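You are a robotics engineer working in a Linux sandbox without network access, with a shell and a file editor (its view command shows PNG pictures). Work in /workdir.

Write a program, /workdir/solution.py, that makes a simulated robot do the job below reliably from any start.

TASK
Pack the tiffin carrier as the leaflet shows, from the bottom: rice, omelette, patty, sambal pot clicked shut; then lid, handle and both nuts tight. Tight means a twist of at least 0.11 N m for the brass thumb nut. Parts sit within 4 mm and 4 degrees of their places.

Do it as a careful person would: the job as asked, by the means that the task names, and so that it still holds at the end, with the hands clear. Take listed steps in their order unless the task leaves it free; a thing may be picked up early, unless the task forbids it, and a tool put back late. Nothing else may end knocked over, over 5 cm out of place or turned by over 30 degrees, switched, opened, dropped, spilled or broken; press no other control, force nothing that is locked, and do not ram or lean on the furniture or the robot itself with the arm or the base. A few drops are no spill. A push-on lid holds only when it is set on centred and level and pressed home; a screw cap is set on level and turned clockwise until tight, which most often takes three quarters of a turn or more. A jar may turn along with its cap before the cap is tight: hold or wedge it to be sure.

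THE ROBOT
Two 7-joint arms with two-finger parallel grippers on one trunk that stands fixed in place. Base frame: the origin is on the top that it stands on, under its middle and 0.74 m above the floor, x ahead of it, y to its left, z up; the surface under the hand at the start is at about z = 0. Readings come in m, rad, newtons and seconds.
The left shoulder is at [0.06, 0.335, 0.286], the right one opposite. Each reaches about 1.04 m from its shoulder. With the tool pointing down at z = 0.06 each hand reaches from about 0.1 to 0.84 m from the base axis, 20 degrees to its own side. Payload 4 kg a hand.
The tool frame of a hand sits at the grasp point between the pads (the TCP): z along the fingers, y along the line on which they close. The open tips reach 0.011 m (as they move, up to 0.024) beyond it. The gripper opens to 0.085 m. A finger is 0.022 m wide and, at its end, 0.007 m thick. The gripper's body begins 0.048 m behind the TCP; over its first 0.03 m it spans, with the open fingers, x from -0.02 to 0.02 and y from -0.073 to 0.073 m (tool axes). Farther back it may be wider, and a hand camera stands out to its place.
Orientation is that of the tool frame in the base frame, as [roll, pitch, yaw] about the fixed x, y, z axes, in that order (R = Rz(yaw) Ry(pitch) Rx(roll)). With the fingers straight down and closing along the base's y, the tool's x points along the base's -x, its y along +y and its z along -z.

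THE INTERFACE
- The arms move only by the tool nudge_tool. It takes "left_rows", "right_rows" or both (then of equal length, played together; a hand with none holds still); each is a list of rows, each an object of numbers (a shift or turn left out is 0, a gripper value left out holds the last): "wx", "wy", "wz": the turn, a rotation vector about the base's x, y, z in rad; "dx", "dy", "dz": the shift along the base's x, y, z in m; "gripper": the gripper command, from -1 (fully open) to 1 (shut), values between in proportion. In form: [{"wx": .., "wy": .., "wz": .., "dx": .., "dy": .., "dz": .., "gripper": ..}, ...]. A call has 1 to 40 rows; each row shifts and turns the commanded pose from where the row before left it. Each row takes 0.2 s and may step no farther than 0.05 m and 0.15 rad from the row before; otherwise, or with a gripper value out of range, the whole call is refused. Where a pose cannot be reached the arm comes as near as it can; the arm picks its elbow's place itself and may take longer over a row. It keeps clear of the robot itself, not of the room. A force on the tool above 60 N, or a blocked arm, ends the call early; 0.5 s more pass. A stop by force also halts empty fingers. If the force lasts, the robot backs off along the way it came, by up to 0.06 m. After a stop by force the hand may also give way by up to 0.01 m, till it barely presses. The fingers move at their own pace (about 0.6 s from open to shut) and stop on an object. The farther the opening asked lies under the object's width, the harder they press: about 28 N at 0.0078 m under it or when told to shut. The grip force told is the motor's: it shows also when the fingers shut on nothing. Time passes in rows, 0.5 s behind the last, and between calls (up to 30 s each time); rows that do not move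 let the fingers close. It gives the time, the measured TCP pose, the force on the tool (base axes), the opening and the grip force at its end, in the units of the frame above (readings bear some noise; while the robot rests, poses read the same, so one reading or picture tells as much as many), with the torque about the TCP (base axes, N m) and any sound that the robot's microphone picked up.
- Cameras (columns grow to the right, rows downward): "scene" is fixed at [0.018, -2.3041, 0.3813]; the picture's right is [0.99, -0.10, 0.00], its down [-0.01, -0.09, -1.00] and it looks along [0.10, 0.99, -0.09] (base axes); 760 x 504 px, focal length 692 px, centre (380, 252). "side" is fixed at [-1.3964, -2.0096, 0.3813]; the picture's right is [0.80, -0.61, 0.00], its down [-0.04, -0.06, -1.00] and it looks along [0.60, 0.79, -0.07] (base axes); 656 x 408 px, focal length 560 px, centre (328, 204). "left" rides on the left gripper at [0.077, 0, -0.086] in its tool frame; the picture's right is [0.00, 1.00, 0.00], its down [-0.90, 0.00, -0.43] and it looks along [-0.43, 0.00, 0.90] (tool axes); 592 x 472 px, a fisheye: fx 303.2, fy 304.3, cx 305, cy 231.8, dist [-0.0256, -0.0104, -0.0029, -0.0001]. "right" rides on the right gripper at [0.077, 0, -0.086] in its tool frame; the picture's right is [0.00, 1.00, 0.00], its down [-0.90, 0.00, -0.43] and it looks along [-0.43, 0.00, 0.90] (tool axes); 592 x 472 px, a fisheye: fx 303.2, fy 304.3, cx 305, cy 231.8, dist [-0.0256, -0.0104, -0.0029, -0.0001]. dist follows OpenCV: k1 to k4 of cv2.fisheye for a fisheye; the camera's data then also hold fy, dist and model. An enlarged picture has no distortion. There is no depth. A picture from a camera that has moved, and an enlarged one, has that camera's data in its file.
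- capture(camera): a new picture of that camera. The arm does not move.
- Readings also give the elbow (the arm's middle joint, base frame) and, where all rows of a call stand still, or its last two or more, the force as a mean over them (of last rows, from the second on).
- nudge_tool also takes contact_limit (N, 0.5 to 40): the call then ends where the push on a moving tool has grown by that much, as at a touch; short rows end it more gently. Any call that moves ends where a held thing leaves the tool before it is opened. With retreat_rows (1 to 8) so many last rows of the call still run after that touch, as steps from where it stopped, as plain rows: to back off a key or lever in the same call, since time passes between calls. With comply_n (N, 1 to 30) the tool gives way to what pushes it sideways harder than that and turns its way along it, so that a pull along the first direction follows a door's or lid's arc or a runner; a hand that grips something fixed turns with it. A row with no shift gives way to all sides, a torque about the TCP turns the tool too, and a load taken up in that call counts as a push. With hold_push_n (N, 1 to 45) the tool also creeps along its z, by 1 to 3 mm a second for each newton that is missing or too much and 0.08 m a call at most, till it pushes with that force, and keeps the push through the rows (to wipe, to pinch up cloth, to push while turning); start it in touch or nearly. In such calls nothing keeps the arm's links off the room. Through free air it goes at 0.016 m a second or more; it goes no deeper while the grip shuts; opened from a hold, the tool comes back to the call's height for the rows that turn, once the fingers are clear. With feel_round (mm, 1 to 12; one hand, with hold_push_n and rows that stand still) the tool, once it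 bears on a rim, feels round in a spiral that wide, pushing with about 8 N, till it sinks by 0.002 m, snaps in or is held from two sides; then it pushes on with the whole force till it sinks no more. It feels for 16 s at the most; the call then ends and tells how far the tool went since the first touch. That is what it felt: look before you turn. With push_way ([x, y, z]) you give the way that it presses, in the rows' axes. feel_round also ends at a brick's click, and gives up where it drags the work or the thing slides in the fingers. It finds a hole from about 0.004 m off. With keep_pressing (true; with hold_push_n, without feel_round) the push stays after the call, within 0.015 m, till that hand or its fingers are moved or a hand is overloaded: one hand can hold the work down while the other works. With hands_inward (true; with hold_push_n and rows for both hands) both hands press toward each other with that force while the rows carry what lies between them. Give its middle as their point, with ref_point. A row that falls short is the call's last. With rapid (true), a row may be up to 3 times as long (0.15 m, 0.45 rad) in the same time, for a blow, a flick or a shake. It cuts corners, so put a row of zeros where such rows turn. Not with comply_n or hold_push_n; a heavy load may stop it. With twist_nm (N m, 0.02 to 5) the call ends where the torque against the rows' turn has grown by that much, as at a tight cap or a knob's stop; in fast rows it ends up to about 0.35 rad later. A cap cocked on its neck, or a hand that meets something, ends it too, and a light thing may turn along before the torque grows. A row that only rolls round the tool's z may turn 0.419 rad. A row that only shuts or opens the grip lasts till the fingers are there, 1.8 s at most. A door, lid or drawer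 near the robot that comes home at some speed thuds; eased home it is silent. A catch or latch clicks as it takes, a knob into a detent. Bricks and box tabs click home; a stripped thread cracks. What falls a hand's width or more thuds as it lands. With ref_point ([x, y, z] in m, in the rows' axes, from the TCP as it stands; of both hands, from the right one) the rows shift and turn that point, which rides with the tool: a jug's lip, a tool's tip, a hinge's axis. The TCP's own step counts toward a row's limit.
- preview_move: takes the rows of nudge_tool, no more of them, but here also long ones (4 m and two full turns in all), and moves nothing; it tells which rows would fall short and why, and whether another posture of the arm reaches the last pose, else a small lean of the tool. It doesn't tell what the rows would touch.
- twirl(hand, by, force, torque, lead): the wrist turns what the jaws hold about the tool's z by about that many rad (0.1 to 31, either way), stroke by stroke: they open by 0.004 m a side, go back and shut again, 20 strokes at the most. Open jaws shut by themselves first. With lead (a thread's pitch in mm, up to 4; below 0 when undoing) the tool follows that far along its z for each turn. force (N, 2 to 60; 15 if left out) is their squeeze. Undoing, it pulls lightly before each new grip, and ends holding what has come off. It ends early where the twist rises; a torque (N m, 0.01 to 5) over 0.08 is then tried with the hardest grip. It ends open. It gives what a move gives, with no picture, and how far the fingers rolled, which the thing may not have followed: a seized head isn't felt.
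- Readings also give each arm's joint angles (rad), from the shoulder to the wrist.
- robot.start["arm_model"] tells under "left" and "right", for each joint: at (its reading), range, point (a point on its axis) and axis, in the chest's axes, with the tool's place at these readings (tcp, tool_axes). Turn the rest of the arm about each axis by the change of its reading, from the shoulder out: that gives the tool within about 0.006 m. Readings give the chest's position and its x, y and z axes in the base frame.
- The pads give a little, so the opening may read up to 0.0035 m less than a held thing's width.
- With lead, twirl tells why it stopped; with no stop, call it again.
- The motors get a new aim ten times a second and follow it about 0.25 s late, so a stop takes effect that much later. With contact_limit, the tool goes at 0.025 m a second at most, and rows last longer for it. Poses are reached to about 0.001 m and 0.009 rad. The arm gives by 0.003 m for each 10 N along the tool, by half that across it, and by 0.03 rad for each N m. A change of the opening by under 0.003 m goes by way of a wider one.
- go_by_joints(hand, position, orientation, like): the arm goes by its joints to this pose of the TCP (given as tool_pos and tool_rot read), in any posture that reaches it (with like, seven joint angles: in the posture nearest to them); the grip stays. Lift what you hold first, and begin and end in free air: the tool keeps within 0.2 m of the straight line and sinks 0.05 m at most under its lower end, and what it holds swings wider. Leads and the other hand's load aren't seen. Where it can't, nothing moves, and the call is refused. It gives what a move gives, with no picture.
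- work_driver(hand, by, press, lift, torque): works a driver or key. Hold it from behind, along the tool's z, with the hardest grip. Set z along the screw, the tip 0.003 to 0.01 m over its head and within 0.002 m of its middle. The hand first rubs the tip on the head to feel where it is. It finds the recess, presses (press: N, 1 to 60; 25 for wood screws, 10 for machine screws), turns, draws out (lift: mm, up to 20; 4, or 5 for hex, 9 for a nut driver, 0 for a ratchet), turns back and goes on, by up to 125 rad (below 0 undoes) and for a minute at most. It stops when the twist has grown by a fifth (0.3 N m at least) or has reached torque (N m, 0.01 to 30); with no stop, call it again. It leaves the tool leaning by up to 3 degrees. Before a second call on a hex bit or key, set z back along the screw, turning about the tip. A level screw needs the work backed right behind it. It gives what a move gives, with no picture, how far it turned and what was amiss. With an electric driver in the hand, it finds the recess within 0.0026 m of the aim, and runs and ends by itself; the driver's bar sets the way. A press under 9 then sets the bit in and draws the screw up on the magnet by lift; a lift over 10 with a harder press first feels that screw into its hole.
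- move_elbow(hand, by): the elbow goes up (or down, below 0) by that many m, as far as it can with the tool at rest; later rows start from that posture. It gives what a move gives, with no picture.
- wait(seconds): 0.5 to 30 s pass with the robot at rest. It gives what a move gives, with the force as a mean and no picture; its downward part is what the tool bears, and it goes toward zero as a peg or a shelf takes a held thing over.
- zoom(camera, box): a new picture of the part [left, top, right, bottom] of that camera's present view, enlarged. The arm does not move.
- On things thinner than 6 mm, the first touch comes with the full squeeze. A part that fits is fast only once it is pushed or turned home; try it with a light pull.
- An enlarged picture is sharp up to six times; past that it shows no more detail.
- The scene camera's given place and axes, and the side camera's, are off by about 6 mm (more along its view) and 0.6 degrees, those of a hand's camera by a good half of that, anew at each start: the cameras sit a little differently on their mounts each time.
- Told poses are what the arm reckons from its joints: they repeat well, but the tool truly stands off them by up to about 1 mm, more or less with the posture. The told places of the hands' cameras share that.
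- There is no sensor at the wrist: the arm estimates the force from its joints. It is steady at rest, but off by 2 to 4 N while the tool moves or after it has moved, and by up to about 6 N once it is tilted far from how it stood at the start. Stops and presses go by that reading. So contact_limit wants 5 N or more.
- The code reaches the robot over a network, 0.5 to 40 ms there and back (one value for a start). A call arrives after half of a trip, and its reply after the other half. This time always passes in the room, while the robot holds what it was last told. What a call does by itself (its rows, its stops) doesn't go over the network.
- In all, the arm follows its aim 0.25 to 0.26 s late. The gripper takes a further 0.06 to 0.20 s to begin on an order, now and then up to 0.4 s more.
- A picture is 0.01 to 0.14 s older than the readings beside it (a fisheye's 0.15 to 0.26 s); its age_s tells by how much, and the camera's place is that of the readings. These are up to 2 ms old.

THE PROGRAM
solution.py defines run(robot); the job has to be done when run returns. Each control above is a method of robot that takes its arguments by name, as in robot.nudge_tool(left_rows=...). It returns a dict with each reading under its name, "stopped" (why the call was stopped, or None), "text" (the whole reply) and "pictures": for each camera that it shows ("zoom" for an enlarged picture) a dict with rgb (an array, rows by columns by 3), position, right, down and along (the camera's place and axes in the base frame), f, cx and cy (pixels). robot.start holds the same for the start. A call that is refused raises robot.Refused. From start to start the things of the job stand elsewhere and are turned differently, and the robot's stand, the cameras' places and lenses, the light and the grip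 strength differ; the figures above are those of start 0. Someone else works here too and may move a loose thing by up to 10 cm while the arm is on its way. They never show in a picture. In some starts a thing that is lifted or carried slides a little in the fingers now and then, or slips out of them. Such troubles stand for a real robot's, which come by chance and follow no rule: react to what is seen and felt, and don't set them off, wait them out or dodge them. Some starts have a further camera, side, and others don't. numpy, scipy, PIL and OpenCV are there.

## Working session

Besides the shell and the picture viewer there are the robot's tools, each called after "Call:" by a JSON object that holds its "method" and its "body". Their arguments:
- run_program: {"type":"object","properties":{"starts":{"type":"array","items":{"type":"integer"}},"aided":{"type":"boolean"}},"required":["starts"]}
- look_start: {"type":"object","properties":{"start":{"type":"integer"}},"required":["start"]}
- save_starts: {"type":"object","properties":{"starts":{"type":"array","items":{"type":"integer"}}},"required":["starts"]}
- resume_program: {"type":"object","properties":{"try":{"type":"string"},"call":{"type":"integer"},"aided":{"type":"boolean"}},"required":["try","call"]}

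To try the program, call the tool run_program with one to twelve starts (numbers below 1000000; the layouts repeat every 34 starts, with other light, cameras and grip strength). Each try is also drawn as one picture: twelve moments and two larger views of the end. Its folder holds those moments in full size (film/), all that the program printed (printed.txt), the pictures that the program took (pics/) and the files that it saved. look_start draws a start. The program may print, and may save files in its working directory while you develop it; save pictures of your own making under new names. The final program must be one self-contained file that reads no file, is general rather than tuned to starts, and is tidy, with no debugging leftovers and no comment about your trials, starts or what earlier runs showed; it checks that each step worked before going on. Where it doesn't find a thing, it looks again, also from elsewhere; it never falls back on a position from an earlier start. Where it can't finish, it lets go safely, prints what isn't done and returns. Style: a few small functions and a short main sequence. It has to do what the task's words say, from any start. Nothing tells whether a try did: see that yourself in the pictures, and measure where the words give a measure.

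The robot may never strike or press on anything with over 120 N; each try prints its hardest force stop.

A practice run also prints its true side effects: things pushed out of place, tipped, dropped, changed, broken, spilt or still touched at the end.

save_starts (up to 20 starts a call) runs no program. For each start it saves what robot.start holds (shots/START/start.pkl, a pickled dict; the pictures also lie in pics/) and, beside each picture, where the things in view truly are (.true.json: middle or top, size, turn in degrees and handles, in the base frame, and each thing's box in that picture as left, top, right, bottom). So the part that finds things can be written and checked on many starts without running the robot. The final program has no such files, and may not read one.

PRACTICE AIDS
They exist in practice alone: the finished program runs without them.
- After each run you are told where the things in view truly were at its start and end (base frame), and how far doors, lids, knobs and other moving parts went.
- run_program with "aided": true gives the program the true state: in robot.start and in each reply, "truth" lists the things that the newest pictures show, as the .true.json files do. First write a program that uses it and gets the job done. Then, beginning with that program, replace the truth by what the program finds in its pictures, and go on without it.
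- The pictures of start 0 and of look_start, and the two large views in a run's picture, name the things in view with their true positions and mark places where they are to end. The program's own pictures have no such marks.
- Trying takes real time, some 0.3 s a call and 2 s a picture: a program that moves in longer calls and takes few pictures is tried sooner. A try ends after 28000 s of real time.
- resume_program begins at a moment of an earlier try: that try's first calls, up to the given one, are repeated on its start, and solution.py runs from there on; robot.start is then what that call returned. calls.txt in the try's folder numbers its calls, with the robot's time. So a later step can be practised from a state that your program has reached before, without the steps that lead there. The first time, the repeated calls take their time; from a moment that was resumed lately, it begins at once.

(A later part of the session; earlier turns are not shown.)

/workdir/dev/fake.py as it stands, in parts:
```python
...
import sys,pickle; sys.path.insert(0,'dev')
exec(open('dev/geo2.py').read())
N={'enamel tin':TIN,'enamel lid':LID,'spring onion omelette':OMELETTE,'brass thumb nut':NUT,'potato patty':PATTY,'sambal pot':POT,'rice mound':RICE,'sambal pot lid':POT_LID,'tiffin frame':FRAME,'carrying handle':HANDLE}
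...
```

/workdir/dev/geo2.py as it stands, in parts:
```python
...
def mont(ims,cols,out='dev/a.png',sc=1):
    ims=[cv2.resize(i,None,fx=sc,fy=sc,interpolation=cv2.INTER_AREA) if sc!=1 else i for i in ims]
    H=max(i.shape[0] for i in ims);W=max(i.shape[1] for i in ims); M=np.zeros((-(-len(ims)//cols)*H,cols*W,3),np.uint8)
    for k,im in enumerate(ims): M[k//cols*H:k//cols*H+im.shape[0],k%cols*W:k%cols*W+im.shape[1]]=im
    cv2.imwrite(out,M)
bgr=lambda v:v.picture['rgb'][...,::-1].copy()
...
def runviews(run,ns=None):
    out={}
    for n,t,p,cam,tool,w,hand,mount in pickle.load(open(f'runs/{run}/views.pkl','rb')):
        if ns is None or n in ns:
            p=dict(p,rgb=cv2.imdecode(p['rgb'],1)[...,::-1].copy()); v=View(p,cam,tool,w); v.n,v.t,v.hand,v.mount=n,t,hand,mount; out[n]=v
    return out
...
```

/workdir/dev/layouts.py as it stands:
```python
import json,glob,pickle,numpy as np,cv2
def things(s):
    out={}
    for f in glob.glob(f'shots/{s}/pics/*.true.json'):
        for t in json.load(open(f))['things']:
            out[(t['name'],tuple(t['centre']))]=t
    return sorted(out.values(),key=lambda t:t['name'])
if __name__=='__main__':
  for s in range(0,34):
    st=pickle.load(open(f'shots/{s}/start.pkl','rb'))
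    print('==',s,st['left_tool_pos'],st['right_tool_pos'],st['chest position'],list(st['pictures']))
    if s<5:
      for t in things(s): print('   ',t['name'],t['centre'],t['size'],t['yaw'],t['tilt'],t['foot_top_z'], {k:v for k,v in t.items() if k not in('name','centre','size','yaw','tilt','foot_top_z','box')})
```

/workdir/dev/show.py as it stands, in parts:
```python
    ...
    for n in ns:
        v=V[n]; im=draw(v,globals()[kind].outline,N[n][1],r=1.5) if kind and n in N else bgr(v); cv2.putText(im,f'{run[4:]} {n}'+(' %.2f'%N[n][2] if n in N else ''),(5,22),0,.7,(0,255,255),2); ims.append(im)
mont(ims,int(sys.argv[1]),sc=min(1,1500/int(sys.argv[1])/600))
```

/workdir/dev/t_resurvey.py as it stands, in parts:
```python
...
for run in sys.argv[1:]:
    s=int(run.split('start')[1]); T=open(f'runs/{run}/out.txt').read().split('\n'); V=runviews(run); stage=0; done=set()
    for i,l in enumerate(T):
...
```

Call:
{"method": "run_program", "body": {"starts": [68,70,71,73,77,81,83,86,94,97,99,101]}}

```text
start 68: the program ran to its end; ended at 1831 s after 928 calls; force stops 0; side effects: none; picture: runs/021_start68/film.png
truly, at the start (base frame, m): tiffin frame middle [0.269, 0.201, 0.119], turned -12.0 degrees; enamel tin middle [0.218, 0.391, 0.031], turned -130.0 degrees; enamel tin middle [0.413, 0.412, 0.031], turned -90.0 degrees; enamel tin middle [0.197, 0.021, 0.031], turned -157.0 degrees; enamel tin middle [0.436, 0.052, 0.031], turned 176.0 degrees; rice mound middle [0.576, 0.492, 0.016], turned -128.0 degrees; spring onion omelette middle [0.309, 0.601, 0.017], turned 137.0 degrees; potato patty middle [0.498, -0.247, 0.016], turned 80.0 degrees; sambal pot middle [0.379, -0.159, 0.02], turned 79.0 degrees; enamel lid middle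 [0.164, 0.613, 0.018], turned 166.0 degrees; carrying handle middle [0.453, 0.212, 0.032], turned -90.0 degrees; sambal pot lid middle [0.467, -0.159, 0.014], turned -34.0 degrees; brass thumb nut middle [0.328, 0.071, 0.016], turned 11.0 degrees; brass thumb nut middle [0.17, -0.222, 0.011], turned 154.0 degrees; beige prep board middle [0.338, 0.212, 0.004], turned -90.0 degrees; tiffin leaflet middle [0.635, 0.206, 0.133], turned -90.0 degrees
truly, at the end (base frame, m): tiffin frame middle [0.269, 0.201, 0.119], turned -13.0 degrees; enamel tin middle [0.269, 0.2, 0.036], turned -13.0 degrees; enamel tin middle [0.269, 0.202, 0.078], turned 167.0 degrees; enamel tin middle [0.269, 0.201, 0.12], turned 168.0 degrees; enamel tin middle [0.27, 0.2, 0.162], turned 168.0 degrees; rice mound middle [0.269, 0.201, 0.032], turned 139.0 degrees; spring onion omelette middle [0.269, 0.202, 0.067], turned -89.0 degrees; potato patty middle [0.269, 0.202, 0.111], turned -145.0 degrees; sambal pot middle [0.27, 0.202, 0.155], turned 94.0 degrees; enamel lid middle [0.269, 0.201, 0.192], turned 22.0 degrees; carrying handle middle [0.27, 0.201, 0.228], turned -12.0 degrees; sambal pot lid middle [0.27, 0.202, 0.166], turned -6.0 degrees; brass thumb nut middle [0.333, 0.187, 0.225], turned 39.0 degrees; brass thumb nut middle [0.204, 0.216, 0.225], turned 175.0 degrees; orange t-shirt middle [0.284, -0.642, 0.01], its own corners (two of the hem, then the upper outer ends) [[0.492, -0.809, 0.002], [0.489, -0.501, 0.014], [0.261, -0.527, 0.012], [0.259, -0.774, 0.004]], the middle of its top edge [0.083, -0.627, 0.013], 63% lying open
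real 3614 s, robot 1831 s, calls 928, cpu 148, seated 13 ['the rice is not where it was', 'stopped in row 23 (right hand): the held thing left', 'stopped (left hand): the held thing left the tool; ', 'stopped in row 1 (right hand): the held thing left ']

start 70: the program ran to its end; ended at 1539 s after 781 calls; force stops 0; side effects: none; picture: runs/021_start70/film.png
truly, at the start (base frame, m): tiffin frame middle [0.353, 0.087, 0.119], turned 86.0 degrees; enamel tin middle [0.192, 0.321, 0.031], turned -102.0 degrees; enamel tin middle [0.4, 0.322, 0.031], turned -72.0 degrees; enamel tin middle [0.148, -0.042, 0.028], turned -157.0 degrees; enamel tin middle [0.413, -0.088, 0.031], turned -90.0 degrees; rice mound middle [0.195, 0.468, 0.024], turned 102.0 degrees; spring onion omelette middle [0.22, 0.566, 0.016], turned 163.0 degrees; potato patty middle [0.332, -0.321, 0.019], turned -87.0 degrees; sambal pot middle [0.589, -0.272, 0.012], turned 39.0 degrees; enamel lid middle [0.46, 0.573, 0.018], turned 62.0 degrees; carrying handle middle [0.453, 0.112, 0.032], turned -90.0 degrees; sambal pot lid middle [0.361, -0.228, 0.014], turned -74.0 degrees; brass thumb nut middle [0.019, -0.169, 0.008], turned -74.0 degrees; brass thumb nut middle [0.451, -0.333, 0.016], turned 31.0 degrees; beige prep board middle [0.338, 0.112, 0.004], turned -90.0 degrees; tiffin leaflet middle [0.631, 0.093, 0.133], turned -90.0 degrees
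truly, at the end (base frame, m): tiffin frame middle [0.356, 0.087, 0.119], turned 83.0 degrees; enamel tin middle [0.357, 0.086, 0.036], turned -97.0 degrees; enamel tin middle [0.356, 0.086, 0.078], turned -97.0 degrees; enamel tin middle [0.356, 0.086, 0.12], turned -97.0 degrees; enamel tin middle [0.356, 0.086, 0.162], turned -97.0 degrees; rice mound middle [0.357, 0.085, 0.032], turned -135.0 degrees; spring onion omelette middle [0.355, 0.086, 0.067], turned 55.0 degrees; potato patty middle [0.357, 0.087, 0.111], turned -33.0 degrees; sambal pot middle [0.357, 0.087, 0.155], turned 103.0 degrees; enamel lid middle [0.356, 0.086, 0.192], turned -24.0 degrees; carrying handle middle [0.356, 0.086, 0.228], turned 83.0 degrees; sambal pot lid middle [0.357, 0.087, 0.166], turned -41.0 degrees; brass thumb nut middle [0.364, 0.152, 0.225], turned -16.0 degrees; brass thumb nut middle [0.348, 0.021, 0.225], turned 89.0 degrees; orange t-shirt middle [0.284, -0.742, 0.01], its own corners (two of the hem, then the upper outer ends) [[0.492, -0.909, 0.002], [0.489, -0.601, 0.014], [0.261, -0.627, 0.012], [0.259, -0.874, 0.004]], the middle of its top edge [0.083, -0.727, 0.013], 63% lying open
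real 3198 s, robot 1539 s, calls 781, cpu 116, seated 13 ['stopped in row 1 (right hand): the held thing left ', 'the sambal pot is not where it was']

start 71: the program ran to its end; ended at 1658 s after 832 calls; force stops 0; side effects: none; picture: runs/021_start71/film.png
truly, at the start (base frame, m): tiffin frame middle [0.323, 0.112, 0.119], turned -90.0 degrees; enamel tin middle [0.288, 0.311, 0.031], turned -5.0 degrees; enamel tin middle [0.437, 0.288, 0.031], turned 89.0 degrees; enamel tin middle [0.164, -0.059, 0.029], turned 85.0 degrees; enamel tin middle [0.388, -0.072, 0.031], turned 35.0 degrees; rice mound middle [0.165, 0.106, 0.021], turned -79.0 degrees; spring onion omelette middle [0.295, 0.495, 0.017], turned 11.0 degrees; potato patty middle [0.397, -0.387, 0.011], turned -174.0 degrees; sambal pot middle [0.492, -0.329, 0.02], turned -31.0 degrees; enamel lid middle [0.491, 0.476, 0.02], turned 117.0 degrees; carrying handle middle [0.453, 0.112, 0.032], turned -90.0 degrees; sambal pot lid middle [0.191, -0.315, 0.014], turned 123.0 degrees; brass thumb nut middle [0.192, -0.394, 0.008], turned -70.0 degrees; brass thumb nut middle [0.394, -0.307, 0.016], turned -5.0 degrees; beige prep board middle [0.338, 0.112, 0.004], turned -90.0 degrees; tiffin leaflet middle [0.628, 0.1, 0.133], turned -91.0 degrees
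truly, at the end (base frame, m): tiffin frame middle [0.323, 0.112, 0.119], turned -91.0 degrees; enamel tin middle [0.323, 0.112, 0.036], turned 89.0 degrees; enamel tin middle [0.322, 0.112, 0.078], turned 90.0 degrees; enamel tin middle [0.323, 0.113, 0.12], turned 89.0 degrees; enamel tin middle [0.323, 0.112, 0.162], turned 89.0 degrees; rice mound middle [0.323, 0.112, 0.032], turned -129.0 degrees; spring onion omelette middle [0.321, 0.112, 0.067], turned -38.0 degrees; potato patty middle [0.323, 0.112, 0.111], turned -84.0 degrees; sambal pot middle [0.324, 0.114, 0.155], turned 29.0 degrees; enamel lid middle [0.323, 0.113, 0.192], turned 57.0 degrees; carrying handle middle [0.322, 0.113, 0.228], turned -90.0 degrees; sambal pot lid middle [0.324, 0.114, 0.166], turned 84.0 degrees; brass thumb nut middle [0.322, 0.046, 0.225], turned 67.0 degrees; orange t-shirt middle [0.284, -0.742, 0.01], its own corners (two of the hem, then the upper outer ends) [[0.492, -0.909, 0.002], [0.489, -0.601, 0.014], [0.261, -0.627, 0.012], [0.259, -0.874, 0.004]], the middle of its top edge [0.083, -0.727, 0.013], 63% lying open
real 3405 s, robot 1658 s, calls 832, cpu 120, seated 13 ['stopped in row 7 (left hand): the held thing left t', 'the fingers have no proper hold on the patty', 'the fingers have no proper hold on the tin']

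start 73: the program ran to its end; ended at 1526 s after 745 calls; force stops 0; side effects: none; picture: runs/021_start73/film.png
truly, at the start (base frame, m): tiffin frame middle [0.342, 0.029, 0.119], turned -27.0 degrees; enamel tin middle [0.253, 0.206, 0.031], turned -90.0 degrees; enamel tin middle [0.408, 0.205, 0.031], turned -90.0 degrees; enamel tin middle [0.167, -0.179, 0.031], turned 47.0 degrees; enamel tin middle [0.425, -0.202, 0.031], turned 100.0 degrees; rice mound middle [0.202, 0.409, 0.024], turned -116.0 degrees; spring onion omelette middle [0.309, 0.367, 0.017], turned -161.0 degrees; potato patty middle [0.184, -0.4, 0.019], turned 147.0 degrees; sambal pot middle [0.379, -0.411, 0.02], turned -72.0 degrees; enamel lid middle [0.481, 0.466, 0.018], turned 106.0 degrees; carrying handle middle [0.473, 0.017, 0.032], turned -84.0 degrees; sambal pot lid middle [0.295, -0.464, 0.01], turned -104.0 degrees; brass thumb nut middle [0.487, -0.392, 0.016], turned 42.0 degrees; brass thumb nut middle [0.582, -0.301, 0.008], turned -114.0 degrees; tiffin leaflet middle [0.626, 0.03, 0.133], turned -90.0 degrees; beige prep board middle [0.332, 0.005, 0.004], turned -90.0 degrees
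truly, at the end (base frame, m): tiffin frame middle [0.341, 0.03, 0.119], turned -27.0 degrees; enamel tin middle [0.342, 0.03, 0.036], turned -27.0 degrees; enamel tin middle [0.342, 0.03, 0.078], turned -27.0 degrees; enamel tin middle [0.341, 0.03, 0.12], turned 153.0 degrees; enamel tin middle [0.341, 0.03, 0.162], turned 152.0 degrees; rice mound middle [0.341, 0.03, 0.032], turned 95.0 degrees; spring onion omelette middle [0.343, 0.03, 0.067], turned 102.0 degrees; potato patty middle [0.342, 0.031, 0.111], turned 120.0 degrees; sambal pot middle [0.341, 0.03, 0.155], turned -30.0 degrees; enamel lid middle [0.341, 0.03, 0.192], turned 29.0 degrees; carrying handle middle [0.341, 0.03, 0.228], turned 152.0 degrees; sambal pot lid middle [0.341, 0.03, 0.166], turned -11.0 degrees; brass thumb nut middle [0.282, 0.059, 0.225], turned 75.0 degrees; brass thumb nut middle [0.4, 0.0, 0.225], turned -90.0 degrees; orange t-shirt middle [0.284, -0.842, 0.01], its own corners (two of the hem, then the upper outer ends) [[0.492, -1.009, 0.002], [0.489, -0.701, 0.014], [0.261, -0.727, 0.012], [0.259, -0.974, 0.004]], the middle of its top edge [0.083, -0.827, 0.013], 63% lying open
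real 3009 s, robot 1526 s, calls 745, cpu 101, seated 13 ['stopped in row 2 (right hand): the held thing left ']

start 77: the program ran to its end; ended at 1617 s after 794 calls; force stops 0; side effects: none; picture: runs/021_start77/film.png
truly, at the start (base frame, m): tiffin frame middle [0.323, 0.012, 0.119], turned -90.0 degrees; enamel tin middle [0.258, 0.212, 0.031], turned -90.0 degrees; enamel tin middle [0.413, 0.212, 0.031], turned -90.0 degrees; enamel tin middle [0.162, -0.158, 0.029], turned 169.0 degrees; enamel tin middle [0.433, -0.208, 0.031], turned 105.0 degrees; rice mound middle [0.17, 0.345, 0.022], turned -107.0 degrees; spring onion omelette middle [0.267, 0.459, 0.017], turned -46.0 degrees; potato patty middle [0.17, -0.314, 0.017], turned 145.0 degrees; sambal pot middle [0.29, -0.115, 0.02], turned -80.0 degrees; enamel lid middle [0.465, 0.442, 0.02], turned 168.0 degrees; carrying handle middle [0.494, 0.008, 0.032], turned -84.0 degrees; sambal pot lid middle [0.207, -0.452, 0.011], turned 70.0 degrees; brass thumb nut middle [0.439, -0.031, 0.016], turned -178.0 degrees; brass thumb nut middle [0.512, -0.388, 0.012], turned 94.0 degrees; beige prep board middle [0.338, 0.012, 0.004], turned -90.0 degrees; tiffin leaflet middle [0.628, -0.004, 0.133], turned -91.0 degrees
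truly, at the end (base frame, m): tiffin frame middle [0.323, 0.012, 0.119], turned -90.0 degrees; enamel tin middle [0.322, 0.013, 0.036], turned -90.0 degrees; enamel tin middle [0.322, 0.012, 0.078], turned -91.0 degrees; enamel tin middle [0.323, 0.012, 0.12], turned 90.0 degrees; enamel tin middle [0.323, 0.011, 0.162], turned 90.0 degrees; spring onion omelette middle [0.321, 0.013, 0.067], turned -108.0 degrees; potato patty middle [0.323, 0.012, 0.111], turned -113.0 degrees; sambal pot middle [0.323, 0.011, 0.155], turned -56.0 degrees; enamel lid middle [0.323, 0.012, 0.192], turned 98.0 degrees; carrying handle middle [0.322, 0.012, 0.228], turned -90.0 degrees; brass thumb nut middle [0.323, 0.078, 0.225], turned -132.0 degrees; brass thumb nut middle [0.323, -0.054, 0.225], turned -80.0 degrees; orange t-shirt middle [0.284, -0.842, 0.01], its own corners (two of the hem, then the upper outer ends) [[0.492, -1.009, 0.002], [0.489, -0.701, 0.014], [0.261, -0.727, 0.012], [0.259, -0.974, 0.004]], the middle of its top edge [0.083, -0.827, 0.013], 63% lying open
real 3343 s, robot 1617 s, calls 794, cpu 113, seated 13 ['the fingers have no proper hold on the sambal pot']

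start 81: the program ran to its end; ended at 1621 s after 850 calls; force stops 0; side effects: none; picture: runs/021_start81/film.png
truly, at the start (base frame, m): tiffin frame middle [0.28, 0.066, 0.119], turned 97.0 degrees; enamel tin middle [0.2, 0.224, 0.031], turned 180.0 degrees; enamel tin middle [0.415, 0.246, 0.031], turned 9.0 degrees; enamel tin middle [0.184, -0.199, 0.031], turned -157.0 degrees; enamel tin middle [0.413, -0.188, 0.031], turned -90.0 degrees; rice mound middle [0.314, 0.51, 0.016], turned 156.0 degrees; spring onion omelette middle [0.259, 0.392, 0.017], turned -135.0 degrees; potato patty middle [0.156, -0.505, 0.011], turned 139.0 degrees; sambal pot middle [0.367, -0.511, 0.012], turned 159.0 degrees; enamel lid middle [0.614, 0.362, 0.012], turned -3.0 degrees; carrying handle middle [0.453, 0.012, 0.032], turned -90.0 degrees; sambal pot lid middle [0.297, -0.364, 0.014], turned -96.0 degrees; brass thumb nut middle [0.179, -0.323, 0.016], turned 91.0 degrees; brass thumb nut middle [0.621, -0.373, 0.008], turned 113.0 degrees; tiffin leaflet middle [0.625, -0.026, 0.133], turned -92.0 degrees; beige prep board middle [0.338, 0.012, 0.004], turned -90.0 degrees
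truly, at the end (base frame, m): tiffin frame middle [0.28, 0.066, 0.119], turned 96.0 degrees; enamel tin middle [0.28, 0.067, 0.036], turned -84.0 degrees; enamel tin middle [0.28, 0.067, 0.078], turned -84.0 degrees; enamel tin middle [0.28, 0.066, 0.12], turned -83.0 degrees; enamel tin middle [0.281, 0.066, 0.162], turned -84.0 degrees; rice mound middle [0.28, 0.067, 0.032], turned 94.0 degrees; spring onion omelette middle [0.281, 0.067, 0.067], turned -178.0 degrees; potato patty middle [0.28, 0.067, 0.111], turned -104.0 degrees; sambal pot middle [0.281, 0.066, 0.155], turned -114.0 degrees; enamel lid middle [0.28, 0.066, 0.192], turned -81.0 degrees; carrying handle middle [0.279, 0.066, 0.228], turned -84.0 degrees; sambal pot lid middle [0.281, 0.066, 0.166], turned 13.0 degrees; brass thumb nut middle [0.273, 0.132, 0.225], turned -78.0 degrees; brass thumb nut middle [0.287, 0.001, 0.225], turned -130.0 degrees; orange t-shirt middle [0.284, -0.842, 0.01], its own corners (two of the hem, then the upper outer ends) [[0.492, -1.009, 0.002], [0.489, -0.701, 0.014], [0.261, -0.727, 0.012], [0.259, -0.974, 0.004]], the middle of its top edge [0.083, -0.827, 0.013], 63% lying open
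real 3302 s, robot 1621 s, calls 850, cpu 102, seated 13 ['stopped in row 3 (right hand): the held thing left ']

start 83: the program ran to its end; ended at 1562 s after 789 calls; force stops 0; side effects: none; picture: runs/021_start83/film.png
truly, at the start (base frame, m): tiffin frame middle [0.323, -0.188, 0.119], turned -90.0 degrees; enamel tin middle [0.258, 0.012, 0.031], turned -90.0 degrees; enamel tin middle [0.413, 0.012, 0.031], turned -90.0 degrees; enamel tin middle [0.167, -0.53, 0.03], turned 149.0 degrees; enamel tin middle [0.413, -0.388, 0.031], turned -90.0 degrees; rice mound middle [0.186, 0.138, 0.024], turned 5.0 degrees; spring onion omelette middle [0.324, 0.258, 0.017], turned 105.0 degrees; potato patty middle [0.227, -0.72, 0.011], turned 2.0 degrees; sambal pot middle [0.183, -0.392, 0.02], turned 118.0 degrees; enamel lid middle [0.429, 0.213, 0.02], turned 0.0 degrees; carrying handle middle [0.462, -0.157, 0.032], turned 103.0 degrees; sambal pot lid middle [0.376, -0.724, 0.006], turned -165.0 degrees; brass thumb nut middle [0.226, -0.311, 0.016], turned -66.0 degrees; brass thumb nut middle [0.584, -0.483, 0.008], turned -89.0 degrees; tiffin leaflet middle [0.626, -0.161, 0.133], turned -87.0 degrees; beige prep board middle [0.338, -0.188, 0.004], turned -90.0 degrees
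truly, at the end (base frame, m): tiffin frame middle [0.323, -0.188, 0.119], turned -90.0 degrees; enamel tin middle [0.322, -0.187, 0.036], turned -91.0 degrees; enamel tin middle [0.323, -0.188, 0.078], turned -90.0 degrees; enamel tin middle [0.323, -0.189, 0.12], turned -90.0 degrees; enamel tin middle [0.323, -0.188, 0.162], turned 90.0 degrees; rice mound middle [0.323, -0.188, 0.032], turned -46.0 degrees; spring onion omelette middle [0.323, -0.189, 0.067], turned 108.0 degrees; potato patty middle [0.324, -0.188, 0.111], turned 102.0 degrees; sambal pot middle [0.322, -0.189, 0.155], turned 83.0 degrees; enamel lid middle [0.322, -0.188, 0.192], turned -40.0 degrees; carrying handle middle [0.323, -0.188, 0.228], turned -90.0 degrees; sambal pot lid middle [0.322, -0.189, 0.166], turned -85.0 degrees; brass thumb nut middle [0.323, -0.122, 0.225], turned -77.0 degrees; brass thumb nut middle [0.323, -0.254, 0.225], turned -27.0 degrees
real 3366 s, robot 1562 s, calls 789, cpu 100, seated 13 ['stopped in row 9 (left hand): the held thing left t', 'stopped (right hand): the held thing left the tool;']

start 86: the program ran to its end; ended at 1468 s after 740 calls; force stops 0; side effects: none; picture: runs/021_start86/film.png
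truly, at the start (base frame, m): tiffin frame middle [0.223, -0.152, 0.119], turned 109.0 degrees; enamel tin middle [0.192, 0.042, 0.031], turned 5.0 degrees; enamel tin middle [0.377, 0.092, 0.031], turned -14.0 degrees; enamel tin middle [0.208, -0.338, 0.031], turned -90.0 degrees; enamel tin middle [0.363, -0.338, 0.031], turned -90.0 degrees; rice mound middle [0.052, 0.219, 0.016], turned 127.0 degrees; spring onion omelette middle [0.252, 0.306, 0.017], turned -135.0 degrees; potato patty middle [0.549, -0.615, 0.011], turned -107.0 degrees; sambal pot middle [0.118, -0.546, 0.018], turned -76.0 degrees; enamel lid middle [0.475, 0.256, 0.017], turned 111.0 degrees; carrying handle middle [0.403, -0.138, 0.032], turned -90.0 degrees; sambal pot lid middle [0.454, -0.503, 0.012], turned 169.0 degrees; brass thumb nut middle [0.544, -0.424, 0.008], turned 109.0 degrees; brass thumb nut middle [0.18, -0.631, 0.008], turned -137.0 degrees; tiffin leaflet middle [0.583, -0.16, 0.133], turned -89.0 degrees; beige prep board middle [0.288, -0.138, 0.004], turned -90.0 degrees
truly, at the end (base frame, m): tiffin frame middle [0.223, -0.152, 0.119], turned 109.0 degrees; enamel tin middle [0.223, -0.152, 0.036], turned -71.0 degrees; enamel tin middle [0.224, -0.152, 0.078], turned -71.0 degrees; enamel tin middle [0.223, -0.152, 0.12], turned -71.0 degrees; enamel tin middle [0.222, -0.152, 0.162], turned 109.0 degrees; rice mound middle [0.224, -0.152, 0.032], turned 56.0 degrees; spring onion omelette middle [0.224, -0.152, 0.067], turned -167.0 degrees; potato patty middle [0.225, -0.151, 0.111], turned -29.0 degrees; sambal pot middle [0.222, -0.152, 0.155], turned -7.0 degrees; enamel lid middle [0.222, -0.153, 0.192], turned 50.0 degrees; carrying handle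 middle [0.222, -0.153, 0.228], turned -71.0 degrees; sambal pot lid middle [0.222, -0.152, 0.166], turned -132.0 degrees; brass thumb nut middle [0.244, -0.214, 0.225], turned -122.0 degrees; brass thumb nut middle [0.202, -0.089, 0.225], turned -14.0 degrees
real 3054 s, robot 1468 s, calls 740, cpu 88, seated 13 []

start 94: the program ran to its end; ended at 1493 s after 755 calls; force stops 0; side effects: none; picture: runs/021_start94/film.png
truly, at the start (base frame, m): tiffin frame middle [0.271, -0.002, 0.119], turned -85.0 degrees; enamel tin middle [0.218, 0.212, 0.031], turned -21.0 degrees; enamel tin middle [0.409, 0.227, 0.031], turned -89.0 degrees; enamel tin middle [0.199, -0.211, 0.031], turned -28.0 degrees; enamel tin middle [0.415, -0.172, 0.031], turned -89.0 degrees; rice mound middle [0.319, 0.369, 0.024], turned 91.0 degrees; spring onion omelette middle [0.254, 0.457, 0.017], turned 86.0 degrees; potato patty middle [0.448, -0.502, 0.011], turned -79.0 degrees; sambal pot middle [0.502, -0.305, 0.02], turned -97.0 degrees; enamel lid middle [0.505, 0.444, 0.018], turned -24.0 degrees; carrying handle middle [0.452, 0.028, 0.032], turned -89.0 degrees; sambal pot lid middle [0.293, -0.343, 0.014], turned -59.0 degrees; brass thumb nut middle [0.499, -0.395, 0.016], turned -167.0 degrees; brass thumb nut middle [0.188, -0.41, 0.016], turned -24.0 degrees; tiffin leaflet middle [0.628, 0.029, 0.133], turned -88.0 degrees; beige prep board middle [0.337, 0.026, 0.004], turned -89.0 degrees
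truly, at the end (base frame, m): tiffin frame middle [0.271, -0.002, 0.119], turned -86.0 degrees; enamel tin middle [0.272, -0.001, 0.036], turned -86.0 degrees; enamel tin middle [0.271, -0.002, 0.078], turned 94.0 degrees; enamel tin middle [0.272, -0.002, 0.12], turned -85.0 degrees; enamel tin middle [0.272, -0.001, 0.162], turned -86.0 degrees; rice mound middle [0.272, -0.001, 0.032], turned 55.0 degrees; spring onion omelette middle [0.271, -0.002, 0.067], turned 31.0 degrees; potato patty middle [0.272, -0.002, 0.111], turned -5.0 degrees; sambal pot middle [0.273, -0.001, 0.155], turned -42.0 degrees; enamel lid middle [0.272, -0.002, 0.192], turned -89.0 degrees; carrying handle middle [0.272, -0.002, 0.228], turned -86.0 degrees; sambal pot lid middle [0.273, -0.001, 0.166], turned 7.0 degrees; brass thumb nut middle [0.276, -0.068, 0.225], turned -96.0 degrees; brass thumb nut middle [0.266, 0.064, 0.225], turned 71.0 degrees; orange t-shirt middle [0.284, -0.842, 0.01], its own corners (two of the hem, then the upper outer ends) [[0.492, -1.009, 0.002], [0.489, -0.701, 0.014], [0.261, -0.727, 0.012], [0.259, -0.974, 0.004]], the middle of its top edge [0.083, -0.827, 0.013], 63% lying open
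real 3024 s, robot 1493 s, calls 755, cpu 112, seated 13 ['the tin is not where it was']

start 97: the program ran to its end; ended at 1578 s after 788 calls; force stops 0; side effects: none; picture: runs/021_start97/film.png
truly, at the start (base frame, m): tiffin frame middle [0.214, 0.051, 0.119], turned 173.0 degrees; enamel tin middle [0.203, 0.244, 0.031], turned -87.0 degrees; enamel tin middle [0.413, 0.262, 0.031], turned -90.0 degrees; enamel tin middle [0.14, -0.127, 0.028], turned 175.0 degrees; enamel tin middle [0.412, -0.1, 0.031], turned 172.0 degrees; rice mound middle [0.166, 0.406, 0.021], turned -123.0 degrees; spring onion omelette middle [0.34, 0.546, 0.009], turned -132.0 degrees; potato patty middle [0.369, -0.45, 0.011], turned 138.0 degrees; sambal pot middle [0.304, -0.345, 0.02], turned -15.0 degrees; enamel lid middle [0.482, 0.42, 0.02], turned -94.0 degrees; carrying handle middle [0.466, 0.071, 0.032], turned -88.0 degrees; sambal pot lid middle [0.195, -0.397, 0.011], turned -16.0 degrees; brass thumb nut middle [0.139, -0.226, 0.008], turned -23.0 degrees; brass thumb nut middle [0.486, -0.289, 0.016], turned 60.0 degrees; beige prep board middle [0.338, 0.062, 0.004], turned -90.0 degrees; tiffin leaflet middle [0.632, -0.008, 0.133], turned -90.0 degrees
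truly, at the end (base frame, m): tiffin frame middle [0.213, 0.051, 0.119], turned 171.0 degrees; enamel tin middle [0.214, 0.05, 0.036], turned 171.0 degrees; enamel tin middle [0.214, 0.05, 0.078], turned -9.0 degrees; enamel tin middle [0.214, 0.05, 0.12], turned 171.0 degrees; enamel tin middle [0.214, 0.05, 0.162], turned 171.0 degrees; potato patty middle [0.215, 0.049, 0.111], turned -156.0 degrees; sambal pot middle [0.215, 0.05, 0.155], turned 36.0 degrees; enamel lid middle [0.215, 0.049, 0.192], turned -163.0 degrees; carrying handle middle [0.213, 0.049, 0.228], turned 171.0 degrees; sambal pot lid middle [0.215, 0.05, 0.166], turned 154.0 degrees; brass thumb nut middle [0.148, 0.061, 0.225], turned 121.0 degrees; brass thumb nut middle [0.278, 0.04, 0.225], turned 91.0 degrees; orange t-shirt middle [0.284, -0.792, 0.01], its own corners (two of the hem, then the upper outer ends) [[0.492, -0.959, 0.002], [0.489, -0.651, 0.014], [0.261, -0.677, 0.012], [0.259, -0.924, 0.004]], the middle of its top edge [0.083, -0.777, 0.013], 63% lying open
real 3349 s, robot 1578 s, calls 788, cpu 106, seated 13 ['the fingers have no proper hold on the tin', 'the fingers have no proper hold on the handle']

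start 99: the program ran to its end; ended at 1479 s after 708 calls; force stops 0; side effects: none; picture: runs/021_start99/film.png
truly, at the start (base frame, m): tiffin frame middle [0.373, 0.115, 0.119], turned -69.0 degrees; enamel tin middle [0.206, 0.31, 0.031], turned -93.0 degrees; enamel tin middle [0.378, 0.3, 0.031], turned 10.0 degrees; enamel tin middle [0.234, -0.079, 0.031], turned 5.0 degrees; enamel tin middle [0.415, -0.119, 0.031], turned 6.0 degrees; rice mound middle [0.145, 0.489, 0.02], turned 130.0 degrees; spring onion omelette middle [0.299, 0.537, 0.017], turned 46.0 degrees; potato patty middle [0.322, -0.409, 0.011], turned -173.0 degrees; sambal pot middle [0.372, -0.29, 0.02], turned -164.0 degrees; enamel lid middle [0.445, 0.515, 0.02], turned -158.0 degrees; carrying handle middle [0.491, 0.172, 0.032], turned 91.0 degrees; sambal pot lid middle [0.171, -0.244, 0.012], turned -87.0 degrees; brass thumb nut middle [0.492, -0.291, 0.016], turned 160.0 degrees; brass thumb nut middle [0.203, -0.319, 0.016], turned -125.0 degrees; beige prep board middle [0.335, 0.104, 0.004], turned -89.0 degrees; tiffin leaflet middle [0.623, 0.132, 0.133], turned -92.0 degrees
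truly, at the end (base frame, m): tiffin frame middle [0.371, 0.114, 0.119], turned -74.0 degrees; enamel tin middle [0.371, 0.114, 0.036], turned -73.0 degrees; enamel tin middle [0.37, 0.113, 0.078], turned -73.0 degrees; enamel tin middle [0.371, 0.113, 0.12], turned 106.0 degrees; enamel tin middle [0.37, 0.112, 0.162], turned 106.0 degrees; rice mound middle [0.371, 0.114, 0.032], turned -103.0 degrees; spring onion omelette middle [0.371, 0.112, 0.067], turned -7.0 degrees; potato patty middle [0.372, 0.113, 0.111], turned -106.0 degrees; sambal pot middle [0.371, 0.113, 0.155], turned -127.0 degrees; enamel lid middle [0.371, 0.112, 0.192], turned 129.0 degrees; carrying handle middle [0.371, 0.114, 0.228], turned 106.0 degrees; sambal pot lid middle [0.371, 0.113, 0.166], turned -157.0 degrees; brass thumb nut middle [0.39, 0.05, 0.225], turned -145.0 degrees; brass thumb nut middle [0.352, 0.177, 0.225], turned 139.0 degrees; orange t-shirt middle [0.284, -0.742, 0.01], its own corners (two of the hem, then the upper outer ends) [[0.492, -0.909, 0.002], [0.489, -0.601, 0.014], [0.261, -0.627, 0.012], [0.259, -0.874, 0.004]], the middle of its top edge [0.083, -0.727, 0.013], 63% lying open
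real 2964 s, robot 1479 s, calls 708, cpu 106, seated 13 ['the fingers have no proper hold on the tin']

start 101: the program ran to its end; ended at 1570 s after 775 calls; force stops 0; side effects: none; picture: runs/021_start101/film.png
truly, at the start (base frame, m): tiffin frame middle [0.309, 0.008, 0.119], turned -90.0 degrees; enamel tin middle [0.267, 0.207, 0.031], turned -82.0 degrees; enamel tin middle [0.399, 0.208, 0.031], turned -90.0 degrees; enamel tin middle [0.245, -0.193, 0.031], turned -90.0 degrees; enamel tin middle [0.4, -0.192, 0.031], turned -90.0 degrees; rice mound middle [0.061, 0.167, 0.016], turned 60.0 degrees; spring onion omelette middle [0.307, 0.522, 0.009], turned 116.0 degrees; potato patty middle [0.278, -0.457, 0.015], turned 27.0 degrees; sambal pot middle [0.149, -0.053, 0.017], turned -61.0 degrees; enamel lid middle [0.477, 0.464, 0.019], turned 107.0 degrees; carrying handle middle [0.439, 0.008, 0.032], turned -90.0 degrees; sambal pot lid middle [0.575, -0.389, 0.006], turned 142.0 degrees; brass thumb nut middle [0.213, -0.451, 0.011], turned -62.0 degrees; brass thumb nut middle [0.37, -0.362, 0.016], turned 112.0 degrees; tiffin leaflet middle [0.614, -0.035, 0.133], turned -93.0 degrees; beige prep board middle [0.324, 0.008, 0.004], turned -90.0 degrees
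truly, at the end (base frame, m): tiffin frame middle [0.309, 0.009, 0.119], turned -90.0 degrees; enamel tin middle [0.311, 0.009, 0.036], turned -91.0 degrees; enamel tin middle [0.31, 0.009, 0.078], turned -90.0 degrees; enamel tin middle [0.31, 0.009, 0.12], turned -91.0 degrees; enamel tin middle [0.31, 0.009, 0.162], turned -91.0 degrees; rice mound middle [0.311, 0.009, 0.032], turned 109.0 degrees; spring onion omelette middle [0.31, 0.009, 0.067], turned 46.0 degrees; potato patty middle [0.311, 0.009, 0.111], turned 118.0 degrees; sambal pot middle [0.311, 0.01, 0.155], turned -10.0 degrees; enamel lid middle [0.31, 0.009, 0.192], turned 26.0 degrees; carrying handle middle [0.31, 0.009, 0.228], turned -90.0 degrees; sambal pot lid middle [0.311, 0.01, 0.166], turned -148.0 degrees; brass thumb nut middle [0.31, 0.075, 0.225], turned -154.0 degrees; brass thumb nut middle [0.309, -0.057, 0.225], turned 176.0 degrees; orange t-shirt middle [0.284, -0.842, 0.01], its own corners (two of the hem, then the upper outer ends) [[0.492, -1.009, 0.002], [0.489, -0.701, 0.014], [0.261, -0.727, 0.012], [0.259, -0.974, 0.004]], the middle of its top edge [0.083, -0.827, 0.013], 63% lying open
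real 3183 s, robot 1570 s, calls 775, cpu 136, seated 13 ['the rice is not where it was', 'stopped in row 2 (right hand): the held thing left ']
```

```bash
cd /workdir; cp -r src src_021; for r in runs/021_*; do echo "== $r"; grep -B3 "^Trouble" $r/out.txt | grep -v "^--" | grep -v "^Trouble" | cut -c1-125 | tail -12 | grep -E "!|squeeze|MISSING|hold 0|lower" ; done 2>&1 | head -70
```

```text
== runs/021_start101
[66 114s]   MISSING locate ['0.05', '0.06', '0.09'] [ 58.7  168.41  21.16]
[281 482s]   ! nudge_tool  stopped in row 3 (right hand): the held thing left the tool; the commanded pose is now the measure
[284 486s]   squeeze w 48.3 g 24.4
[285 487s]   ! nudge_tool  stopped in row 2 (right hand): the held thing left the tool; the commanded pose is now the measure
== runs/021_start68
[181 362s]   hold 0.80 [ 0.16  0.02 -0.14 -0.    0.   -0.  ] at [269.77 198.68 254.17] tilt 0.3 g 3.1
[185 372s]   ! nudge_tool  stopped in row 23 (right hand): the held thing left the tool; the commanded pose is now the measur
[283 531s]   squeeze w 55.5 g 3.2
[290 543s]   ! go_by_joints thud stopped (left hand): the held thing left the tool; the commanded pose is now the measured on
[410 731s]   hold 0.79 [ 0.9  -0.03 -0.79 -0.    0.   -0.  ] at [267.74 201.56 305.15] tilt 0.1 g 4.4
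[414 734s]   ! nudge_tool  stopped in row 1 (right hand): the held thing left the tool; the commanded pose is now the measure
[549 965s]   squeeze w 48.0 g 35.6
[553 972s]   ! go_by_joints thud stopped (right hand): the held thing left the tool; the commanded pose is now the measured o
== runs/021_start70
[33 68s]   squeeze w 3.4 g 40.1
[36 72s]   ! nudge_tool thud 
[37 72s]   ! nudge_tool  stopped in row 1 (right hand): the held thing left the tool; the commanded pose is now the measured 
[380 637s]   MISSING locate ['0.14', '0.14', '0.15'] [ 584.21 -263.74   33.84]
== runs/021_start71
[226 376s]   squeeze w 55.2 g 5.2
[229 380s]   ! nudge_tool  stopped in row 7 (left hand): the held thing left the tool; the commanded pose is now the measured
[345 584s]   squeeze w 50.4 g 3.5
[417 704s]   squeeze w 3.6 g 40.4
== runs/021_start73
[107 206s]   ! nudge_tool  stopped in row 3 (right hand): the held thing left the tool; the commanded pose is now the measure
[109 209s]   squeeze w 55.2 g 6.6
[110 210s]   ! nudge_tool  stopped in row 2 (right hand): the held thing left the tool; the commanded pose is now the measure
== runs/021_start77
== runs/021_start81
[522 827s]   ! go_by_joints thud 
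[523 828s]   ! nudge_tool  stopped in row 3 (right hand): the held thing left the tool; the commanded pose is now the measure
== runs/021_start83
[186 326s]   squeeze w 55.5 g 4.4
[189 331s]   ! nudge_tool thud stopped in row 9 (left hand): the held thing left the tool; the commanded pose is now the meas
[541 905s]   squeeze w 23.9 g 35.7
[544 910s]   ! nudge_tool thud 
[545 910s]   ! go_by_joints  stopped (right hand): the held thing left the tool; the commanded pose is now the measured one
== runs/021_start86
== runs/021_start94
[117 198s]   MISSING locate ['0.11'] [416.19 236.48   7.97]
== runs/021_start97
[53 88s]   hold 0.68 [ 0.02  0.15  0.15  0.09 -0.02 -0.03] at [213.24  50.85 254.12] tilt 0.1 g 20.3
[55 93s]   ! nudge_tool thud 
[537 881s]   squeeze w 24.0 g 23.8
== runs/021_start99
[284 498s]   squeeze w 3.5 g 40.9
```

View /workdir/runs/021_start71/film.png

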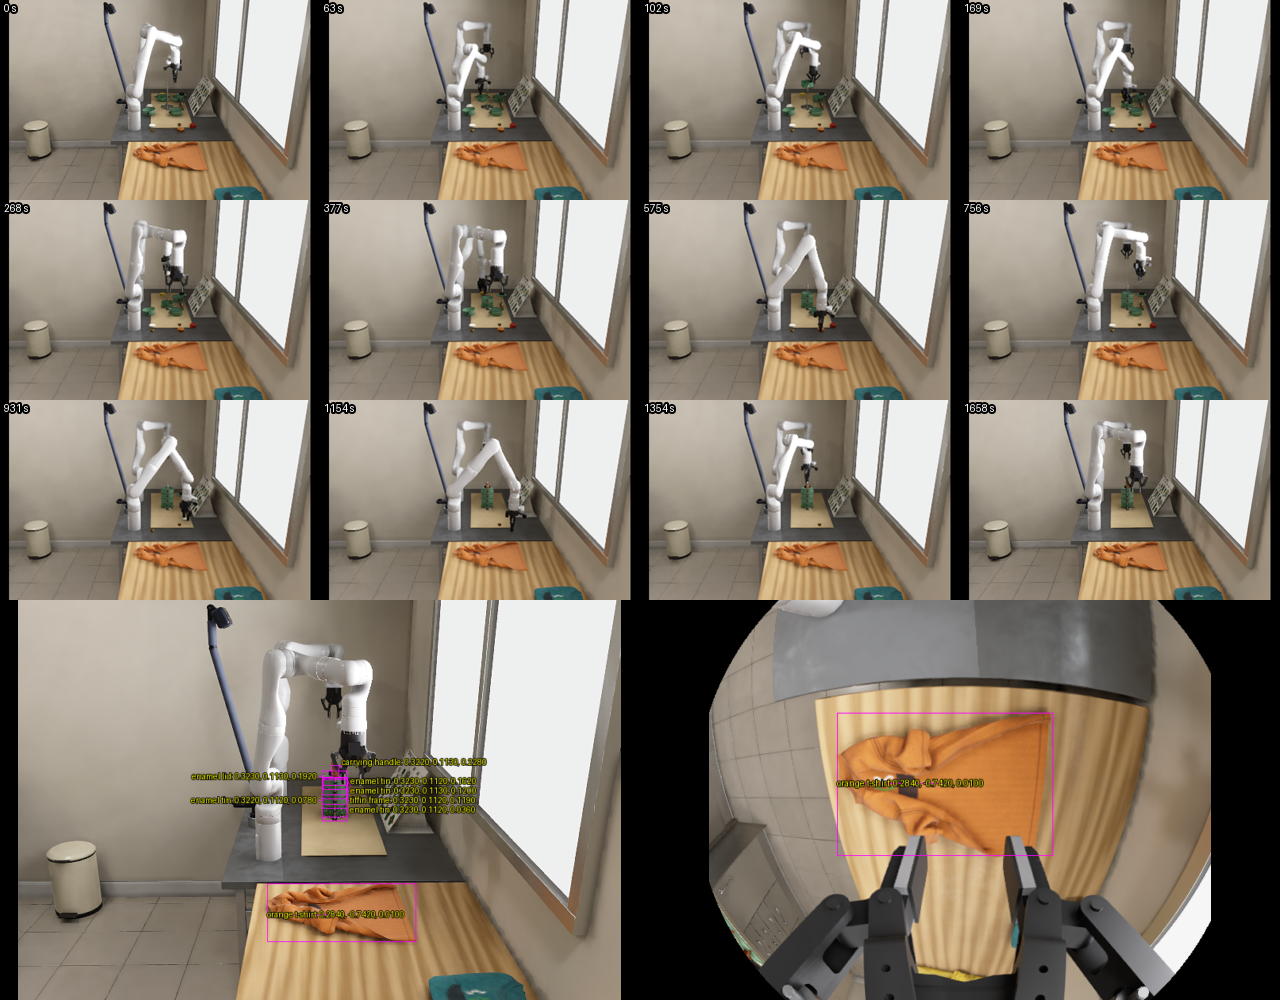

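```bash
cd /workdir; python - <<'E'
exec(open('dev/geo2.py').read())
ims=[]
for run,keys in (('021_start71',['nut']),('021_start77',['rice','pot lid']),('021_start97',['rice','omelette'])):
    T=open(f'runs/{run}/out.txt').read().split('\n')
    ns=[int(T[i-1][1:].split()[0]) for i,l in enumerate(T) if ' seated ' in l and any('locate '+k in T[i-1] for k in keys)]
    V=runviews(run,ns)
    for n in ns:
        im=bgr(V[n]); cv2.putText(im,f'{run[4:]} {n}',(5,22),0,.7,(0,255,255),2); ims.append(im)
mont(ims,3,sc=.6)
E
grep -n -A12 "PACK rice" runs/021_start73/out.txt | cut -c1-130 | head -16; python dev/calls.py 021_start73 104-111 | cut -c1-220; python dev/calls.py 021_start101 279-286 | cut -c1-220
```

```text
15:[61 114s] PACK rice
16-[61 114s]  plan rice left lean 23 relay
17-[67 129s]   locate rice 0.78 at [202.2  409.35   8.46] tilt 0.3 moved 0.5
18-[78 145s]   squeeze w 54.9 g 4.2
19-[80 147s]  set down [213.12 -35.61  33.7 ]
20-[90 168s]   lower 2.0 F [0.0, -1.0, 0.3] off [-0.22  0.01] 
21-[92 170s]  plan rice right lean 0 
22-[102 197s]   locate rice 0.71 at [211.94 -32.63   8.1 ] tilt 0.1 moved 1.8
23-[107 206s]   ! nudge_tool  stopped in row 3 (right hand): the held thing left the tool; the commanded pose is now the measured 
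24-[109 209s]   squeeze w 55.2 g 6.6
25-[110 210s]   ! nudge_tool  stopped in row 2 (right hand): the held thing left the tool; the commanded pose is now the measured 
26-Trouble: stopped in row 2 (right hand): the held thing left the tool; the commanded pose is now the measured one
27-[131 244s] survey 12 board [333.45   4.84  -0.35] frame [342.25  29.17 153.15]
28:[131 244s] PACK rice
29-[131 244s]  plan rice right lean 0 
30-[136 266s]   locate rice 0.70 at [211.36 -32.38   8.08] tilt 0.1 moved 0.9
--
104 nudge_tool 11 rows [ -0.5   0.6 -50.1] [ 0.1  0.2 -0. ] {'contact_limit': 9} -> t201.8 r [212.6 -32.2  30.2] [179.8   0.   60.1] w72.0 g0.0 F[-0.7 -0.3  1.5]    
105 nudge_tool 2 rows [-1.  0.  1.] [0. 0. 0.]  -> t202.7 r [211.5 -32.4  31.1] [179.8  -0.1  60.1] w72.5 g0.1 F[-0.2 -0.4  0.7]    
106 nudge_tool 3 rows [0. 0. 0.] [0. 0. 0.] grip 59.9  -> t204.1 r [211.4 -32.3  31.2] [-179.9    0.    59.8] w60.5 g0.0 F[-0.3 -0.3  0.8]    
107 nudge_tool 3 rows [0. 0. 0.] [0. 0. 0.] grip 54.7  -> t206.0 r [211.5 -32.3  31.5] [180.    0.   59.8] w55.7 g2.7 F[-0.1 -0.4  0.2] stopped in row 3 (right hand): the held thing left the tool; the commanded pose is n
108 nudge_tool 3 rows [0. 0. 0.] [0. 0. 0.] grip 59.4  -> t207.1 r [211.5 -32.3  31.4] [180.    0.   59.8] w59.6 g0.1 F[-0.3 -0.3  0.4]    
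109 nudge_tool 3 rows [0. 0. 0.] [0. 0. 0.] grip 54.2  -> t208.9 r [211.5 -32.3  31.5] [180.    0.   59.8] w55.2 g6.6 F[-0.4 -0.5  0.6]    
110 nudge_tool 2 rows [ 0.  0. 12.] [0. 0. 0.]  -> t210.4 r [211.7 -31.8  43.6] [180.   -0.1  59.8] w54.0 g0.1 F[-1.7  0.2 -0.5] stopped in row 2 (right hand): the held thing left the tool; the commanded pose is now the 
111 wait     
--
279 nudge_tool 10 rows [  0.6  10.1 -48.7] [0.  0.1 0.1] {'contact_limit': 9} -> t479.2 r [ 278.1 -459.5   28.5] [-174.1    9.7  -59.6] w67.5 g0.1 F[-0.8  0.7  0.3]    
280 nudge_tool 3 rows [0. 0. 0.] [0. 0. 0.] grip 55.1  -> t480.5 r [ 278.4 -459.5   28.7] [-174.1    9.7  -59.6] w55.2 g0.2 F[-0.9  0.8  1.5]    
281 nudge_tool 3 rows [0. 0. 0.] [0. 0. 0.] grip 49.9  -> t482.3 r [ 278.6 -459.6   29. ] [-174.1    9.8  -59.6] w52.5 g0.0 F[-0.7  0.8  1.1] stopped in row 3 (right hand): the held thing left the tool; the commanded pos
282 nudge_tool 3 rows [0. 0. 0.] [0. 0. 0.] grip 49.9  -> t483.4 r [ 278.7 -459.6   29.1] [-174.1    9.8  -59.6] w50.9 g2.3 F[-0.8  0.8  1.3]    
283 nudge_tool 3 rows [0. 0. 0.] [0. 0. 0.] grip 54.6  -> t484.7 r [ 278.7 -459.6   29.1] [-174.1    9.8  -59.6] w54.4 g0.1 F[-0.8  0.6  1.4]    
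284 nudge_tool 3 rows [0. 0. 0.] [0. 0. 0.] grip 49.4  -> t486.0 r [ 278.7 -459.7   29.5] [-174.1    9.8  -59.6] w48.3 g24.4 F[-0.4  0.5  2.8]    
285 nudge_tool 2 rows [ 0.  0. 12.] [0. 0. 0.]  -> t486.9 r [ 278.8 -460.    34.4] [-174.1    9.9  -59.6] w49.9 g1.6 F[0.5 0.1 2.2] stopped in row 2 (right hand): the held thing left the tool; the commanded pose is now t
286 wait     
```

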